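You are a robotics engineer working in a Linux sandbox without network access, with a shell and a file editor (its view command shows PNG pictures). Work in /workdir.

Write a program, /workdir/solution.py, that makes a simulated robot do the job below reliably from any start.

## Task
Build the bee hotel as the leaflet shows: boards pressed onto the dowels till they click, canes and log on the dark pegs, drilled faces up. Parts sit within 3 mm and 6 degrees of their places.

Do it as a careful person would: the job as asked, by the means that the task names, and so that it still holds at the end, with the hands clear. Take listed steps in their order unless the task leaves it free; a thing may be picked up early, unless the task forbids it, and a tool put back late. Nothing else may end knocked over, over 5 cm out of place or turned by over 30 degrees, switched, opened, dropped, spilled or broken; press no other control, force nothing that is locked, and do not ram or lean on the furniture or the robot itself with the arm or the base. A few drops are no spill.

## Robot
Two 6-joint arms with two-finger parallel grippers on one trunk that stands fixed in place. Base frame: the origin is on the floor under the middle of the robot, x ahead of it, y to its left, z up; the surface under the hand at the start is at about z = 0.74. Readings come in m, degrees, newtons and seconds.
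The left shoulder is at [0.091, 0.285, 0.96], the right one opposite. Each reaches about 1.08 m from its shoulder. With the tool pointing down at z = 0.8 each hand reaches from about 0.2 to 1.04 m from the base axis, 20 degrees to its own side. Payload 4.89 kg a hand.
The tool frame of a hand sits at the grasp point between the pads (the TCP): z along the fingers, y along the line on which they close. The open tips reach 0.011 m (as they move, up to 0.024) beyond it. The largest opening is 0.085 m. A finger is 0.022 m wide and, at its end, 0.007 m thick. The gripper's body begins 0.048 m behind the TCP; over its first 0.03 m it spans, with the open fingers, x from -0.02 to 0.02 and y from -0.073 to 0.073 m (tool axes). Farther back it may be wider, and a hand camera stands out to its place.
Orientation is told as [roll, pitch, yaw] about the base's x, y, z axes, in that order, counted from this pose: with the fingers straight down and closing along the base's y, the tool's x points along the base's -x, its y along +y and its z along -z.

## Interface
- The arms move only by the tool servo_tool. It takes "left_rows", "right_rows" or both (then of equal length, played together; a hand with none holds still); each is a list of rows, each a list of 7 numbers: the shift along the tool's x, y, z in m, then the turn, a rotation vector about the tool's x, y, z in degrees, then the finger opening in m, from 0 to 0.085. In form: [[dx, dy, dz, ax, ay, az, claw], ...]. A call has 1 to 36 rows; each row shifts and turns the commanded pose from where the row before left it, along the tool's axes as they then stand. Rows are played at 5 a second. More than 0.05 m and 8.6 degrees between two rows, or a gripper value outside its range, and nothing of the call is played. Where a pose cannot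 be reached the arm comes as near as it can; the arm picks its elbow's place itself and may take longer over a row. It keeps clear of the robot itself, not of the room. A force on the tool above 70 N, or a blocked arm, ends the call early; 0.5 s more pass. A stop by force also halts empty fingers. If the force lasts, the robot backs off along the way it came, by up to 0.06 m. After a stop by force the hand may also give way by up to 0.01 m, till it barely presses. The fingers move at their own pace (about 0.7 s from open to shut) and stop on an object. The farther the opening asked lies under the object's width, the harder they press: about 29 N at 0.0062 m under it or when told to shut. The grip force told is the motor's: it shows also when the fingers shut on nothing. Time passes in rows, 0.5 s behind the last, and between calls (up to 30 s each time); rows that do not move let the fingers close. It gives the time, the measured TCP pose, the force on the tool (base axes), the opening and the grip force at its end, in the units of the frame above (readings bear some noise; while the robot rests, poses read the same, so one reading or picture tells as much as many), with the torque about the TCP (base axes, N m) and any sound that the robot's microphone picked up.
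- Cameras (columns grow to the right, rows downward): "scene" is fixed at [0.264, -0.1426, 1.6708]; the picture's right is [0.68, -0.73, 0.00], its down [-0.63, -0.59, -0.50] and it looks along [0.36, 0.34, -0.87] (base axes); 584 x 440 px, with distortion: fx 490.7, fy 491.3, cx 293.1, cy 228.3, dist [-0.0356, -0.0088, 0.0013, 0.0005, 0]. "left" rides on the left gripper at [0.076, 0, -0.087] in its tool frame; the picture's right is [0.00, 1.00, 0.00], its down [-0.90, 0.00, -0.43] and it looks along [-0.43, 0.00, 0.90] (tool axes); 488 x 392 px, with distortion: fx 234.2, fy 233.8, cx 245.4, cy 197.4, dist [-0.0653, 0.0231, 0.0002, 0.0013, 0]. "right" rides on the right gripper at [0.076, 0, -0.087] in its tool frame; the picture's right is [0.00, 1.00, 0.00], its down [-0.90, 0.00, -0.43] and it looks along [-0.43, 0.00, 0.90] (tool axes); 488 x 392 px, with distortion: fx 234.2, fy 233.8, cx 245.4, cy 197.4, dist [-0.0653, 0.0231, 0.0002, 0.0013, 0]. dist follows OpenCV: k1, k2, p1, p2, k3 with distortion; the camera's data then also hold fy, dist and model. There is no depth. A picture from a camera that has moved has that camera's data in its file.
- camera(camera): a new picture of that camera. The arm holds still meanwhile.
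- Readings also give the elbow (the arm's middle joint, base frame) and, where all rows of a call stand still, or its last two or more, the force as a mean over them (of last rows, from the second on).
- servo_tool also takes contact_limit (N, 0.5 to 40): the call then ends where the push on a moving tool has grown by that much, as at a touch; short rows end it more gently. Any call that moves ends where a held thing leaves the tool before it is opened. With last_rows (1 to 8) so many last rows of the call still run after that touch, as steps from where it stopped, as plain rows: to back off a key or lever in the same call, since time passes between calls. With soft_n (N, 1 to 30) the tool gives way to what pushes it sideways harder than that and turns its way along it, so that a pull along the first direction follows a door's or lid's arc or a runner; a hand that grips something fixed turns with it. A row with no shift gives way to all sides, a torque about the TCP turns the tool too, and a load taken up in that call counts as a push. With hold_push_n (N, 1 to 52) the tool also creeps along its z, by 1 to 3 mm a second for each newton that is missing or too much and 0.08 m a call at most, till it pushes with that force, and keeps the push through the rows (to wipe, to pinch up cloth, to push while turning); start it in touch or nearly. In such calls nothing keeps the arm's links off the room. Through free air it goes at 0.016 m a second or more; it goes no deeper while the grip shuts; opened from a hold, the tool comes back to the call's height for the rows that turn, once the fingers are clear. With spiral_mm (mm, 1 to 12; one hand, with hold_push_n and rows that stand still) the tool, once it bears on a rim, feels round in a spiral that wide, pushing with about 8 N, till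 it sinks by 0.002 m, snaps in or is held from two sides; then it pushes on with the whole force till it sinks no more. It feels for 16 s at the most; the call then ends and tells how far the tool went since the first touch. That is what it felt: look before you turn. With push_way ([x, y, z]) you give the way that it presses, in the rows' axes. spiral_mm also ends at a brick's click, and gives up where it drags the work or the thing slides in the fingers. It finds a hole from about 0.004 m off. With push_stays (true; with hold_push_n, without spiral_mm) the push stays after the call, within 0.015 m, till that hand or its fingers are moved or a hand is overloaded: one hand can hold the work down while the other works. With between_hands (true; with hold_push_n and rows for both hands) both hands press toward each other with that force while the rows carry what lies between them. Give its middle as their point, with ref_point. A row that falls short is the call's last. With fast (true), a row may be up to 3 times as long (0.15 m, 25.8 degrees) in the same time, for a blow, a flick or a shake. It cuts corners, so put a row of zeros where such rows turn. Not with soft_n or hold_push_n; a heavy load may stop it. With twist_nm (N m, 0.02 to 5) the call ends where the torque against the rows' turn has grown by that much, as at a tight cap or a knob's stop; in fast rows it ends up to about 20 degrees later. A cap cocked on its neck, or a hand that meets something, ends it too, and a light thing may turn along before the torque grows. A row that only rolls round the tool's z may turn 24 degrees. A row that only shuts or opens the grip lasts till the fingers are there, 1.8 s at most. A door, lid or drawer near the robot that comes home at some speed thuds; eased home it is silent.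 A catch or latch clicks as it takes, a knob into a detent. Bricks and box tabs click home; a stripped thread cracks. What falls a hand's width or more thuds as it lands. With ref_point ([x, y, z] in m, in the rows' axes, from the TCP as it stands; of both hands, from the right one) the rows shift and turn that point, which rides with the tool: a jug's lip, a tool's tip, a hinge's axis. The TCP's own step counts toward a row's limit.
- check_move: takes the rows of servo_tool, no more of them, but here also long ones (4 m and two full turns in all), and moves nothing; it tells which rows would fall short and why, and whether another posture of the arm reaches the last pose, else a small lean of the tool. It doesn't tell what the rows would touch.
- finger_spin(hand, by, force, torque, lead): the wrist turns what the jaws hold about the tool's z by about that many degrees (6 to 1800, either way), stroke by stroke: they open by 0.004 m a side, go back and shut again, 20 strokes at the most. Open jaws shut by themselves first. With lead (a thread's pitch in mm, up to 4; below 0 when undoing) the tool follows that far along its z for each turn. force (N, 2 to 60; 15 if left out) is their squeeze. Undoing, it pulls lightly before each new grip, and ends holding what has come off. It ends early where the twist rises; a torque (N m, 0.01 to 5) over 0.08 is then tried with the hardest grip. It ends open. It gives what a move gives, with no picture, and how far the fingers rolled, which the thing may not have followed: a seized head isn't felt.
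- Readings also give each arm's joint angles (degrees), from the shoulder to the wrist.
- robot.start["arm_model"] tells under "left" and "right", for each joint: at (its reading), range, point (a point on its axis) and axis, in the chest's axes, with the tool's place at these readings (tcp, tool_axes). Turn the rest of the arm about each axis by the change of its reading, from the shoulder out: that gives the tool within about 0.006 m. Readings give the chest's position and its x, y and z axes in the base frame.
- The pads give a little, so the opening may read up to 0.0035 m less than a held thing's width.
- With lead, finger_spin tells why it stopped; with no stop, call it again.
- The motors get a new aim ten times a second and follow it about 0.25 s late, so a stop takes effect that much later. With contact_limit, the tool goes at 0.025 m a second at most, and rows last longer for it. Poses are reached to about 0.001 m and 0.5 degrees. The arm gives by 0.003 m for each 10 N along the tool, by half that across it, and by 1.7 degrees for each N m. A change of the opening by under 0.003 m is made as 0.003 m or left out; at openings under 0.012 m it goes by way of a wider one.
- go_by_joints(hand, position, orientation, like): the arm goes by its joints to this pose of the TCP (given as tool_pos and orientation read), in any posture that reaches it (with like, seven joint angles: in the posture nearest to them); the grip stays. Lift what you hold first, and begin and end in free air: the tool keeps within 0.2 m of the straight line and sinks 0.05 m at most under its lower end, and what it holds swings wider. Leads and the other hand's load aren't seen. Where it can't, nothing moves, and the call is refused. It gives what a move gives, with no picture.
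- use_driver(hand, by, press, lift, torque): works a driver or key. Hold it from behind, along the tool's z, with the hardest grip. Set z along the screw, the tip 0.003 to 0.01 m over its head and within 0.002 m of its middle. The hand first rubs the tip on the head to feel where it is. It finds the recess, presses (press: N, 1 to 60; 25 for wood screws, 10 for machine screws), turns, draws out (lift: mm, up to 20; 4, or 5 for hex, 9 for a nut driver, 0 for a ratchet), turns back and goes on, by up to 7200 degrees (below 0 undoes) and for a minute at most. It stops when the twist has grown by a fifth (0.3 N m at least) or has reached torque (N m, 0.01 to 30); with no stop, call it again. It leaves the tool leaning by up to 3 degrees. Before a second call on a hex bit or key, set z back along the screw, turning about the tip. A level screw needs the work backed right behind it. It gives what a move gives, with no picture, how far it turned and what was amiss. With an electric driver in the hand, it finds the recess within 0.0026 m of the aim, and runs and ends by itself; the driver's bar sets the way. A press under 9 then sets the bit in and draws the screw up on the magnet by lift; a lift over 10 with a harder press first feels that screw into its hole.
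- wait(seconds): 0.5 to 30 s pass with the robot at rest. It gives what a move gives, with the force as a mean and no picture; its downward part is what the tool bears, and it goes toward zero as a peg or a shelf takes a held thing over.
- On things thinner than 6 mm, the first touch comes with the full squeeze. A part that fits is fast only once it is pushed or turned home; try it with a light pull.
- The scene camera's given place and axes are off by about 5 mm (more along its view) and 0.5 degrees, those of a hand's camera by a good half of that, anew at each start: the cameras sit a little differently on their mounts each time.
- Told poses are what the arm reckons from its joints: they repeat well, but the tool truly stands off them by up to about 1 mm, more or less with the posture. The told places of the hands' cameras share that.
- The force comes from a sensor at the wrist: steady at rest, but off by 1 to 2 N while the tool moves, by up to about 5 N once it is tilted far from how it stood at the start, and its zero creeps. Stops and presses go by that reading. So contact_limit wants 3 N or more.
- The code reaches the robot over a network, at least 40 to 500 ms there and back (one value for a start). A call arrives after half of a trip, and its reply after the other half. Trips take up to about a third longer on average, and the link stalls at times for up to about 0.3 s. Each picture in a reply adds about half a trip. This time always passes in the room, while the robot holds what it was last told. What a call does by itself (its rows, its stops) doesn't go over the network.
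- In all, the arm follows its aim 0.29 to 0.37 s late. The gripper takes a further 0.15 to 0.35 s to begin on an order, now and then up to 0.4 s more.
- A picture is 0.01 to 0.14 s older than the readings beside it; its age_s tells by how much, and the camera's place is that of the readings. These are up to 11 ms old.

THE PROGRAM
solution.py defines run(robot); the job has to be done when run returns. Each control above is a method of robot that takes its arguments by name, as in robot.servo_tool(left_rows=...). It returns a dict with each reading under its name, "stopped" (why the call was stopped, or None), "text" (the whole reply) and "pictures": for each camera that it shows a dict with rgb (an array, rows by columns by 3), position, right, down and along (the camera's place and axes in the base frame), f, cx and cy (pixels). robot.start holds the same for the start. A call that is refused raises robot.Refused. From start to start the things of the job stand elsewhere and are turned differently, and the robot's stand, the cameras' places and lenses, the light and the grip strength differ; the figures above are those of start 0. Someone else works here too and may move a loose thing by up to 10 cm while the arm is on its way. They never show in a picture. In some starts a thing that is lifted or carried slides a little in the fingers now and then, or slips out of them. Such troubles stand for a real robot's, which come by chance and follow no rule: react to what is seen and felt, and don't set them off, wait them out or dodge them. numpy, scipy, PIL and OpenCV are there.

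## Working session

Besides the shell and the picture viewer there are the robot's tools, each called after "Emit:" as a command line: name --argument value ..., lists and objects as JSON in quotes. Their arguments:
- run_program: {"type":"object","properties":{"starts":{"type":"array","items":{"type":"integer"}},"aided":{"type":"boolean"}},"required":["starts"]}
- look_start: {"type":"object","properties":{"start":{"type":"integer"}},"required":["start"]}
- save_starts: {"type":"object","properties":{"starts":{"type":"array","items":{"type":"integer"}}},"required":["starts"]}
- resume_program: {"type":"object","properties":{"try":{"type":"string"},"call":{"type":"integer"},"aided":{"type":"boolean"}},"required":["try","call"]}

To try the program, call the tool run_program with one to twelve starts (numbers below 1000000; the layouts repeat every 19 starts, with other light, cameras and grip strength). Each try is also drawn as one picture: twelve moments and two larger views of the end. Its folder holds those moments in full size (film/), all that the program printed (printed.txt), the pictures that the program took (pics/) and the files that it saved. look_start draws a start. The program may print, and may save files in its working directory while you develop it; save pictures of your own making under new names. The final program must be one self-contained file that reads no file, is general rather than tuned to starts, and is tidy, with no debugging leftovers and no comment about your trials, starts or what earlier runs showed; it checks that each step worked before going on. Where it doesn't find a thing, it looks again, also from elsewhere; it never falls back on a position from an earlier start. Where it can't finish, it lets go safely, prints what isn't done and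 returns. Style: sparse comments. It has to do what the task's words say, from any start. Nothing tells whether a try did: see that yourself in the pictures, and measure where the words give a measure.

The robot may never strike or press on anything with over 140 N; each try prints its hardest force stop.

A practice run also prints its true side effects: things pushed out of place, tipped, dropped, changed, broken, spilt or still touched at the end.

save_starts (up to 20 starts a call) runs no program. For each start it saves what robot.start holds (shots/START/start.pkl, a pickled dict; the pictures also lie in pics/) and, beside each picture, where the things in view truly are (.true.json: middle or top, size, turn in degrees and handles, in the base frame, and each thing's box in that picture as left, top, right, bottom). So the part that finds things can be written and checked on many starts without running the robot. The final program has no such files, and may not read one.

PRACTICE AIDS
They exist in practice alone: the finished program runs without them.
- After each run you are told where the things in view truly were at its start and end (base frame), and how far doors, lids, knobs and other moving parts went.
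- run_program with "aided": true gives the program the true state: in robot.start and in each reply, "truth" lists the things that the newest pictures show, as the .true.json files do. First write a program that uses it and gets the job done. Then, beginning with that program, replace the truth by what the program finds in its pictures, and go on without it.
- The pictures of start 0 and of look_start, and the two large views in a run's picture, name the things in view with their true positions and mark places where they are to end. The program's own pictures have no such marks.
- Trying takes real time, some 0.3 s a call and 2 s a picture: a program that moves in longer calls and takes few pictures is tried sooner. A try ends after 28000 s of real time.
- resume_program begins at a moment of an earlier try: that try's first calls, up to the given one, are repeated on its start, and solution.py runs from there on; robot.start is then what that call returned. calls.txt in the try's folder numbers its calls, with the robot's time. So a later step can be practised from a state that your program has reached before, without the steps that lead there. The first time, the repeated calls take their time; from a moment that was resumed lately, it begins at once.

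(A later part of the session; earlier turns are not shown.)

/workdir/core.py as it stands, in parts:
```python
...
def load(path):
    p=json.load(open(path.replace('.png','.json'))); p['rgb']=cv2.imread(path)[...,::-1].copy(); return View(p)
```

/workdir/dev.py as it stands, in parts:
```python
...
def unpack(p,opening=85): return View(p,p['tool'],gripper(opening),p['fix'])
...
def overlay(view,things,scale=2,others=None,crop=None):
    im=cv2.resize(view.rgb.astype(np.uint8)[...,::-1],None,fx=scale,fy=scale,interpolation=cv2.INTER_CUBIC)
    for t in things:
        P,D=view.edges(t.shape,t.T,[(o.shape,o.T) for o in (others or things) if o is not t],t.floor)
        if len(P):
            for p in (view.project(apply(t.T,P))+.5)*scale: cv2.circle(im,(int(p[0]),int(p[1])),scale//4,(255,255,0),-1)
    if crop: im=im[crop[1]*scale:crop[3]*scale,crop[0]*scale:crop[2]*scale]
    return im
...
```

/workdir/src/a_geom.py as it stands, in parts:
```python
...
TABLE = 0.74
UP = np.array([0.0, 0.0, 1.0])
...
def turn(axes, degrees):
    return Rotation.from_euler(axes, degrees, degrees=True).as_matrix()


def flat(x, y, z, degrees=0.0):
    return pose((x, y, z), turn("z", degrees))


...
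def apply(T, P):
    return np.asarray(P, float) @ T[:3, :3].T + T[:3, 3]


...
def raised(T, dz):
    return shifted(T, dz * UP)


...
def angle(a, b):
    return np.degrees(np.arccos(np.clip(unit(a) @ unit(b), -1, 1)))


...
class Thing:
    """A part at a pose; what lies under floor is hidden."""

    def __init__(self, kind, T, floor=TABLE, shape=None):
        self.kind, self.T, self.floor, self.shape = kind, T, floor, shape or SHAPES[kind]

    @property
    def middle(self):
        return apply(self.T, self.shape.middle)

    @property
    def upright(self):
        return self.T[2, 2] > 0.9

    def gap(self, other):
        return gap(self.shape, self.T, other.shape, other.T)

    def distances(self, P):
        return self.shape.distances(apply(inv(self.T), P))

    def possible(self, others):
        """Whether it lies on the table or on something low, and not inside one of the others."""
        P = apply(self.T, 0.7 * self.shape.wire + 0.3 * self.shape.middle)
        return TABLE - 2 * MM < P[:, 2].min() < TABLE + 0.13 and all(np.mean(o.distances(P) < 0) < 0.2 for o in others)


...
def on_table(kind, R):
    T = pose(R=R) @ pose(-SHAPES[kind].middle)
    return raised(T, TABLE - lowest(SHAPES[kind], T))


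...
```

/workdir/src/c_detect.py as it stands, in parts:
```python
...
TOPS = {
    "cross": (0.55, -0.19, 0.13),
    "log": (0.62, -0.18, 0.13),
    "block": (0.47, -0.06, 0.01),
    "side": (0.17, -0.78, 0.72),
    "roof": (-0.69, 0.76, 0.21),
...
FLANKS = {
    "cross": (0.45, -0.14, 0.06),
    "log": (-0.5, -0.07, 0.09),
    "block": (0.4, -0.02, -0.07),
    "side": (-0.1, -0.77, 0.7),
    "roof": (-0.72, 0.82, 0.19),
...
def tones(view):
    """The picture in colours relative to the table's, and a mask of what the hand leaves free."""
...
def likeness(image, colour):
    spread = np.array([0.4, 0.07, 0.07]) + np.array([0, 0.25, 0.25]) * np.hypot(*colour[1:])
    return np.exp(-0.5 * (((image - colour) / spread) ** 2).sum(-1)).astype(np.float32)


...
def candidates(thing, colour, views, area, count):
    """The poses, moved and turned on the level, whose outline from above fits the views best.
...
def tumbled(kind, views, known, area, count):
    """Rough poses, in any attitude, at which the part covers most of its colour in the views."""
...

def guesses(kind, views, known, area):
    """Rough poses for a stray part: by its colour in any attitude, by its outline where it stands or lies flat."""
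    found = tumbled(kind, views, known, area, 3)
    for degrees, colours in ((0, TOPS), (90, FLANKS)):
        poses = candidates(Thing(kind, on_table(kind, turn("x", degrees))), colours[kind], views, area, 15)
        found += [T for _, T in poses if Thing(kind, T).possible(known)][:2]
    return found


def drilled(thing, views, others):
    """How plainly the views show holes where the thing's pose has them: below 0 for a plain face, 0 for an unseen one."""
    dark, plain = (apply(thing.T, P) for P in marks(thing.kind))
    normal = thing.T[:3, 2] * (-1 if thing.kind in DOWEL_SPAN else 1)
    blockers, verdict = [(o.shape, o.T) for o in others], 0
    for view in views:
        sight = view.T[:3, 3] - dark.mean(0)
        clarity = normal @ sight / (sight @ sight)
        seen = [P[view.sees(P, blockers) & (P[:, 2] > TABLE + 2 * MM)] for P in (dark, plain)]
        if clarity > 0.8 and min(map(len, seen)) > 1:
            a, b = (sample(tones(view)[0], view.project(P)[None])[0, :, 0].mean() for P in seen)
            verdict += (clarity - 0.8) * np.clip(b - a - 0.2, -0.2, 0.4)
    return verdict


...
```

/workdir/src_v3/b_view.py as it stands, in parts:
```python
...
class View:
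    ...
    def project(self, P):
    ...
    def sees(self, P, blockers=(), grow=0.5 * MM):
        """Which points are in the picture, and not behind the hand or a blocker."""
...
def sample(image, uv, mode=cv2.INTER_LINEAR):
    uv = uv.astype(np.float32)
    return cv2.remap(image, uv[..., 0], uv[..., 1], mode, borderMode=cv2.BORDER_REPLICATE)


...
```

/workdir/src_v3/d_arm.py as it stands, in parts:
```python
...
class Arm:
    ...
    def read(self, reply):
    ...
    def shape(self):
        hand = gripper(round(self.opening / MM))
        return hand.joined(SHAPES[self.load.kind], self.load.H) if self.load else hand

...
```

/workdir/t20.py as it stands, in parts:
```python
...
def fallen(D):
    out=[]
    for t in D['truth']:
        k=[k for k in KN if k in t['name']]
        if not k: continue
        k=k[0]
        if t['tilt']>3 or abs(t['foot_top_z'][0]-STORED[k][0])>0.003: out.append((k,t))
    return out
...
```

```bash
cd /workdir; export OMP_NUM_THREADS=1 OPENBLAS_NUM_THREADS=1; python3 - <<'E'
C='src/c_detect.py'
s=open(C).read(); i=s.index('def guesses'); j=s.index('def drilled')
s=s[:i]+'''def tint(thing, views, others):
    """How much of what the views show of the thing has its hue."""
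    P, blockers = thing.core, [(o.shape, o.T) for o in others]
    seen = [sample(tones(view)[0], view.project(P)[None])[0][view.sees(P, blockers)] for view in views]
    seen = np.concatenate(seen + [np.zeros((1, 3))])
    seen[:, 0] = (seen[:, 0] + 2 * FLANKS[thing.kind][0]) / 3
    return likeness(seen, FLANKS[thing.kind]).mean()


def strays(kind, views, known, area):
    """Where a stray part may be, the likeliest first, each with the share of its edges that agree.

    It is sought by its colour in any attitude, and by its outline where it stands or lies flat.
    """
    poses = tumbled(kind, views, known, area, 3)
    for (degrees, colours), height in itertools.product(((0, TOPS), (90, FLANKS)), (0, 0.025)):
        resting = Thing(kind, raised(on_table(kind, turn("x", degrees)), height))
        poses += [T for _, T in candidates(resting, colours[kind], views, area, 15) if Thing(kind, T).possible(known)][:2]
    found = []
    for T, share in sorted((settle(Thing(kind, T), views, known) for T in poses), key=lambda f: -f[1]):
        thing = Thing(kind, T)
        if thing.possible(known) and tint(thing, views, known) > 0.0:
            found.append((thing, share))
    return found


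'''+s[j:]
open(C,'w').write(s)
A='src/a_geom.py'
s=open(A).read()
s=s.replace('''    @property
    def upright(self):''','''    @property
    def core(self):
        return apply(self.T, 0.7 * self.shape.wire + 0.3 * self.shape.middle)

    @property
    def upright(self):''').replace('''        P = apply(self.T, 0.7 * self.shape.wire + 0.3 * self.shape.middle)
        return TABLE''','''        P = self.core
        return TABLE''')
open(A,'w').write(s)
E
cat > t49.py <<'E'
from t22 import *
part_,n_=int(sys.argv[1]),int(sys.argv[2]); kinds=sys.argv[3:]; i=0
for d,b,F in pickle.load(open('tmp/fallen.pkl','rb')):
    D=pickle.load(open(f'{d}/drop{b}.pkl','rb')); V=[unpack(p) for p in D['views']]
    for k,T,c,new,sh in F:
        if not new or (kinds and k not in kinds): continue
        i+=1
        if i%n_!=part_: continue
        known=[Thing('back',D['hotel'])]+[Thing(*t) for t in D['loose']]+[Thing(f[0],f[1]) for f in F if f[1] is not T]
        vs=sorted([v for v in V if v.sees(c[None])[0]],key=lambda v:abs(np.linalg.norm(v.T[:3,3]-c)-0.33))[:4]
        t0=time.time(); area=c[:2]+[0.03,-0.02]+np.array([[-0.18],[0.18]])
        G=strays(k,vs,known,area); t1=time.time()
        others=[np.array(u['centre']) for u in D['truth'] if k in u['name']]
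        mark=lambda t:'*' if np.linalg.norm(t.middle-c)<0.012 else 'o' if min(np.linalg.norm(t.middle-o) for o in others)<0.012 else '~' if np.linalg.norm(t.middle-c)<0.06 else ''
        print(d[14:],b,k,'%.0f z%.3f'%(angle(T[:3,2],UP),c[2]),'tint %.2f'%tint(Thing(k,T),vs,known),'%.0fs'%(t1-t0),' '.join('%.2f/%.2f%s'%(s,tint(t,vs,known),mark(t)) for t,s in G if s>0.45),flush=True)
E
timeout 578 python3 t49.py 0 2 > tmp/a.txt 2>&1 & timeout 578 python3 t49.py 1 2 > tmp/b.txt 2>&1; wait; cat tmp/a.txt tmp/b.txt | sort -k3,3
```

```text
11 0 block 89 z0.763 tint 0.84 18s 0.94/0.84* 0.94/0.84* 0.77/0.82* 0.77/0.82* 0.77/0.82* 0.68/0.43
13 2 block 92 z0.763 tint 0.64 19s 0.82/0.64* 0.46/0.67 0.45/0.31
3 1 block 0 z0.810 tint 0.58 19s 0.91/0.58*
10 1 cane 90 z0.748 tint 0.68 16s 0.80/0.68* 0.80/0.68* 0.76/0.50 0.68/0.51o 0.67/0.51 0.64/0.60 0.63/0.48 0.60/0.53
11 0 cane 0 z0.782 tint 0.70 11s 0.89/0.70* 0.85/0.70* 0.64/0.62~ 0.61/0.68* 0.47/0.52~
11 2 cane 1 z0.782 tint 0.74 12s 0.91/0.74* 0.91/0.74* 0.67/0.49 0.62/0.66~ 0.62/0.66~
11 2 cane 89 z0.748 tint 0.79 12s 0.99/0.78* 0.98/0.78* 0.95/0.79* 0.95/0.79* 0.57/0.01 0.56/0.00
13 0 cane 90 z0.760 tint 0.84 15s 0.82/0.83* 0.82/0.83* 0.58/0.62 0.50/0.29 0.48/0.49 0.48/0.43~
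13 1 cane 1 z0.782 tint 0.70 9s 0.93/0.81 0.91/0.81 0.91/0.81 0.90/0.81 0.89/0.81 0.74/0.74*
13 1 cane 90 z0.760 tint 0.58 14s 0.67/0.60* 0.66/0.60~
13 2 cane 87 z0.748 tint 0.79 15s 0.74/0.75* 0.72/0.74* 0.69/0.62~ 0.60/0.70~ 0.54/0.30 0.54/0.74* 0.48/0.82
18 0 cane 1 z0.782 tint 0.74 12s 0.88/0.74* 0.88/0.74* 0.86/0.75* 0.82/0.75*
18 1 cane 91 z0.748 tint 0.92 10s 0.61/0.00
2 1 cane 105 z0.761 tint 0.63 9s 0.94/0.63* 0.94/0.63* 0.94/0.63* 0.94/0.63*
3 0 cane 90 z0.748 tint 0.89 14s 0.61/0.89* 0.61/0.22~ 0.61/0.89* 0.60/0.89* 0.59/0.89* 0.57/0.77~ 0.49/0.67~ 0.48/0.07
3 2 cane 89 z0.748 tint 0.84 12s 0.89/0.91~ 0.88/0.91~ 0.88/0.91~ 0.88/0.91~ 0.87/0.91~
3 2 cane 90 z0.748 tint 0.75 10s 0.98/0.75* 0.98/0.75* 0.97/0.75* 0.97/0.75*
7 0 cane 89 z0.748 tint 0.89 11s 0.98/0.89* 0.97/0.89* 0.95/0.89* 0.92/0.89* 0.92/0.89* 0.48/0.07
7 2 cane 91 z0.748 tint 0.71 12s 0.86/0.71o 0.85/0.71o 0.73/0.71* 0.72/0.71* 0.45/0.67~
9 0 cane 92 z0.748 tint 0.82 19s 0.74/0.82* 0.74/0.82* 0.74/0.82* 0.74/0.82* 0.72/0.82* 0.52/0.10 0.49/0.81~ 0.47/0.72~
9 2 cane 0 z0.782 tint 0.68 10s 0.96/0.69* 0.95/0.69* 0.94/0.69* 0.91/0.69* 0.65/0.00
10 0 cross 0 z0.801 tint 0.87 18s 0.95/0.87* 0.94/0.87* 0.62/0.87~ 0.58/0.75 0.57/0.69 0.49/0.34 0.45/0.53
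10 0 cross 115 z0.760 tint 0.92 20s 0.91/0.92* 0.91/0.92* 0.91/0.92* 0.90/0.92* 0.90/0.92* 0.62/0.05 0.45/0.86~
11 0 cross 90 z0.746 tint 0.88 16s 1.00/0.88* 1.00/0.88* 1.00/0.88* 0.99/0.88* 0.99/0.88*
11 2 cross 0 z0.775 tint 0.86 15s 0.96/0.86* 0.96/0.86* 0.96/0.86* 0.95/0.86* 0.88/0.02 0.59/0.75 0.55/0.30
13 1 cross 91 z0.772 tint 0.90 22s 0.72/0.90* 0.72/0.90* 0.72/0.90* 0.72/0.90* 0.71/0.90* 0.63/0.85~ 0.56/0.65 0.55/0.69 0.53/0.52~ 0.52/0.84~
13 2 cross 61 z0.786 tint 0.92 20s 0.80/0.93* 0.80/0.93* 0.59/0.56 0.59/0.37 0.57/0.70 0.53/0.90* 0.51/0.90* 0.51/0.71~
18 0 cross 62 z0.782 tint 0.76 20s 0.83/0.76* 0.83/0.76* 0.83/0.76* 0.82/0.76* 0.82/0.76* 0.74/0.76~ 0.72/0.12 0.53/0.77~
2 1 cross 5 z0.783 tint 0.79 18s 0.98/0.79* 0.97/0.79* 0.71/0.78~ 0.51/0.33 0.47/0.64 0.47/0.27
3 1 cross 98 z0.761 tint 0.90 15s 0.97/0.89* 0.97/0.89* 0.54/0.66 0.49/0.46
3 2 cross 0 z0.801 tint 0.88 14s 0.97/0.88* 0.97/0.88* 0.97/0.88* 0.97/0.88* 0.97/0.88* 0.55/0.44~
7 2 cross 90 z0.772 tint 0.88 18s 0.83/0.86o 0.81/0.88* 0.81/0.88* 0.81/0.88* 0.81/0.88* 0.81/0.88* 0.74/0.68 0.49/0.50~
9 0 cross 0 z0.801 tint 0.86 18s 0.90/0.86* 0.90/0.86* 0.77/0.72~ 0.70/0.78~ 0.63/0.45~ 0.59/0.72~
11 1 log 89 z0.762 tint 0.81 17s 0.82/0.81* 0.81/0.81* 0.80/0.80* 0.79/0.80* 0.79/0.80* 0.48/0.71~ 0.47/0.73 0.45/0.71~
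13 1 log 92 z0.762 tint 0.59 14s 0.61/0.59* 0.53/0.56~ 0.49/0.59~ 0.49/0.59~ 0.46/0.58~
18 2 log 91 z0.762 tint 0.58 20s 0.84/0.58* 0.82/0.58* 0.49/0.60~ 0.46/0.57
2 2 log 91 z0.762 tint 0.71 16s 0.69/0.71* 0.68/0.71* 0.68/0.71* 0.67/0.22 0.65/0.71* 0.49/0.16 0.49/0.14 0.48/0.15
3 1 log 91 z0.762 tint 0.80 17s 0.80/0.81* 0.78/0.81* 0.77/0.81* 0.77/0.81* 0.77/0.81*
7 1 log 89 z0.762 tint 0.75 15s 0.69/0.75* 0.68/0.75* 0.68/0.75* 0.68/0.75* 0.50/0.43
9 1 log 92 z0.762 tint 0.85 18s 0.82/0.86* 0.82/0.85* 0.81/0.85* 0.81/0.85* 0.81/0.85*
10 2 roof 0 z0.816 tint 0.79 11s 0.97/0.80* 0.97/0.80* 0.96/0.80* 0.96/0.80* 0.96/0.80* 0.61/0.00
11 1 roof 108 z0.761 tint 0.98 14s 0.91/0.98* 0.90/0.98* 0.90/0.98* 0.90/0.98* 0.89/0.98* 0.69/0.00 0.69/0.00 0.53/0.63~
13 0 roof 89 z0.746 tint 0.97 16s 0.63/0.97* 0.62/0.97* 0.61/0.97*
18 2 roof 90 z0.746 tint 0.95 12s 0.98/0.95* 0.98/0.95* 0.98/0.95* 0.98/0.95* 0.98/0.95* 0.59/0.09 0.53/0.00
2 0 roof 139 z0.808 tint 0.85 14s 0.96/0.86* 0.96/0.86* 0.58/0.39~ 0.50/0.47~
2 1 roof 137 z0.807 tint 0.85 14s 0.57/0.90~ 0.48/0.46~ 0.46/0.45~
3 0 roof 106 z0.771 tint 0.94 11s 0.90/0.94* 0.90/0.94* 0.90/0.94* 0.90/0.94*
3 1 roof 86 z0.764 tint 0.94 16s 0.67/0.93* 0.66/0.93* 0.66/0.93* 0.63/0.93*
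7 2 roof 90 z0.760 tint 0.96 10s 0.95/0.96* 0.95/0.96* 0.95/0.96* 0.95/0.96* 0.92/0.97* 0.46/0.67~
9 2 roof 65 z0.800 tint 0.95 16s 0.97/0.95* 0.96/0.95* 0.96/0.95* 0.68/0.55~ 0.67/0.94~ 0.51/0.56~ 0.46/0.18
10 1 side 0 z0.775 tint 0.86 16s 0.90/0.86* 0.90/0.86* 0.90/0.86* 0.88/0.86* 0.55/0.84*
13 2 side 2 z0.801 tint 0.81 17s 0.85/0.84* 0.66/0.57~ 0.63/0.27 0.59/0.65~ 0.55/0.07 0.54/0.12 0.53/0.68~ 0.51/0.85~ 0.51/0.84~ 0.46/0.53~ 0.45/0.86*
2 0 side 91 z0.760 tint 0.96 15s 0.96/0.96* 0.96/0.96* 0.96/0.96* 0.96/0.96* 0.96/0.96* 0.63/0.24 0.50/0.44
2 1 side 90 z0.760 tint 0.82 13s 0.93/0.82* 0.93/0.82* 0.93/0.82* 0.92/0.82* 0.92/0.82* 0.74/0.25
3 0 side 0 z0.801 tint 0.93 13s 0.84/0.93* 0.54/0.78~ 0.54/0.78~ 0.54/0.78~ 0.46/0.30~
3 1 side 121 z0.763 tint 0.92 12s 0.97/0.92* 0.97/0.92* 0.97/0.92* 0.97/0.92*
7 0 side 122 z0.764 tint 0.96 16s 0.97/0.96* 0.97/0.96* 0.97/0.96* 0.63/0.29~ 0.58/0.73*
9 0 side 63 z0.782 tint 0.98 12s 0.99/0.98* 0.99/0.98* 0.99/0.98* 0.99/0.98* 0.99/0.98* 0.62/0.20 0.50/0.20 0.46/0.70~ 0.45/0.85~
```

```bash
cd /workdir; export OMP_NUM_THREADS=1 OPENBLAS_NUM_THREADS=1; sed -i 's/tint(thing, views, known) > 0.0:/tint(thing, views, known) > 0.45:/' src/c_detect.py; cat > t50.py <<'E'
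from t22 import *
for d,b,F in pickle.load(open('tmp/fallen.pkl','rb')):
    if (d[14:],b)!=('18',1): continue
    D=pickle.load(open(f'{d}/drop{b}.pkl','rb')); V=[unpack(p) for p in D['views']]
    for k,T,c,new,sh in F:
        if not new or k!='cane': continue
        known=[Thing('back',D['hotel'])]+[Thing(*t) for t in D['loose']]+[Thing(f[0],f[1]) for f in F if f[1] is not T]
        vs=sorted([v for v in V if v.sees(c[None])[0]],key=lambda v:abs(np.linalg.norm(v.T[:3,3]-c)-0.33))[:4]
        area=c[:2]+[0.03,-0.02]+np.array([[-0.18],[0.18]]); print(c,[(t.kind,np.round(t.middle,2)) for t in known if t.kind=='cane'])
        G=[Thing(k,T) for T in tumbled(k,vs,known,area,3)]; print([t.middle for t in G])
        print([(s,Thing(k,T).middle) for s,T in candidates(Thing(k,on_table(k,turn('x',90))),FLANKS[k],vs,area,15)])
        cv2.imwrite('tmp/m.png',np.hstack([overlay(v,[Thing(k,T)]+known,1) for v in vs]))
E
python3 t50.py
```

```text
[ 0.751 -0.053  0.748] [('cane', array([ 0.8 , -0.22,  0.79])), ('cane', array([ 0.75, -0.17,  0.79])), ('cane', array([ 0.8 , -0.12,  0.79])), ('cane', array([ 0.85, -0.13,  0.79])), ('cane', array([ 0.8 , -0.17,  0.79])), ('cane', array([ 0.73, -0.08,  0.78]))]
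[array([ 0.7513, -0.0531,  0.7488]), array([ 0.7509, -0.052 ,  0.7527]), array([ 0.7507, -0.0427,  0.7498])]
[(0.6061233282089233, array([ 0.751 , -0.052 ,  0.7486])), (0.0544772632420063, array([ 0.7555, -0.1645,  0.7486])), (0.04510381445288658, array([ 0.847 , -0.1195,  0.7486])), (0.04281409829854965, array([ 0.88  , -0.157 ,  0.7486])), (0.04034500569105148, array([ 0.817 , -0.1945,  0.7486])), (0.040201298892498016, array([ 0.826 , -0.1165,  0.7486])), (0.035855893045663834, array([ 0.802 , -0.1135,  0.7486])), (0.03380317986011505, array([ 0.8725, -0.1   ,  0.7486]))]
```

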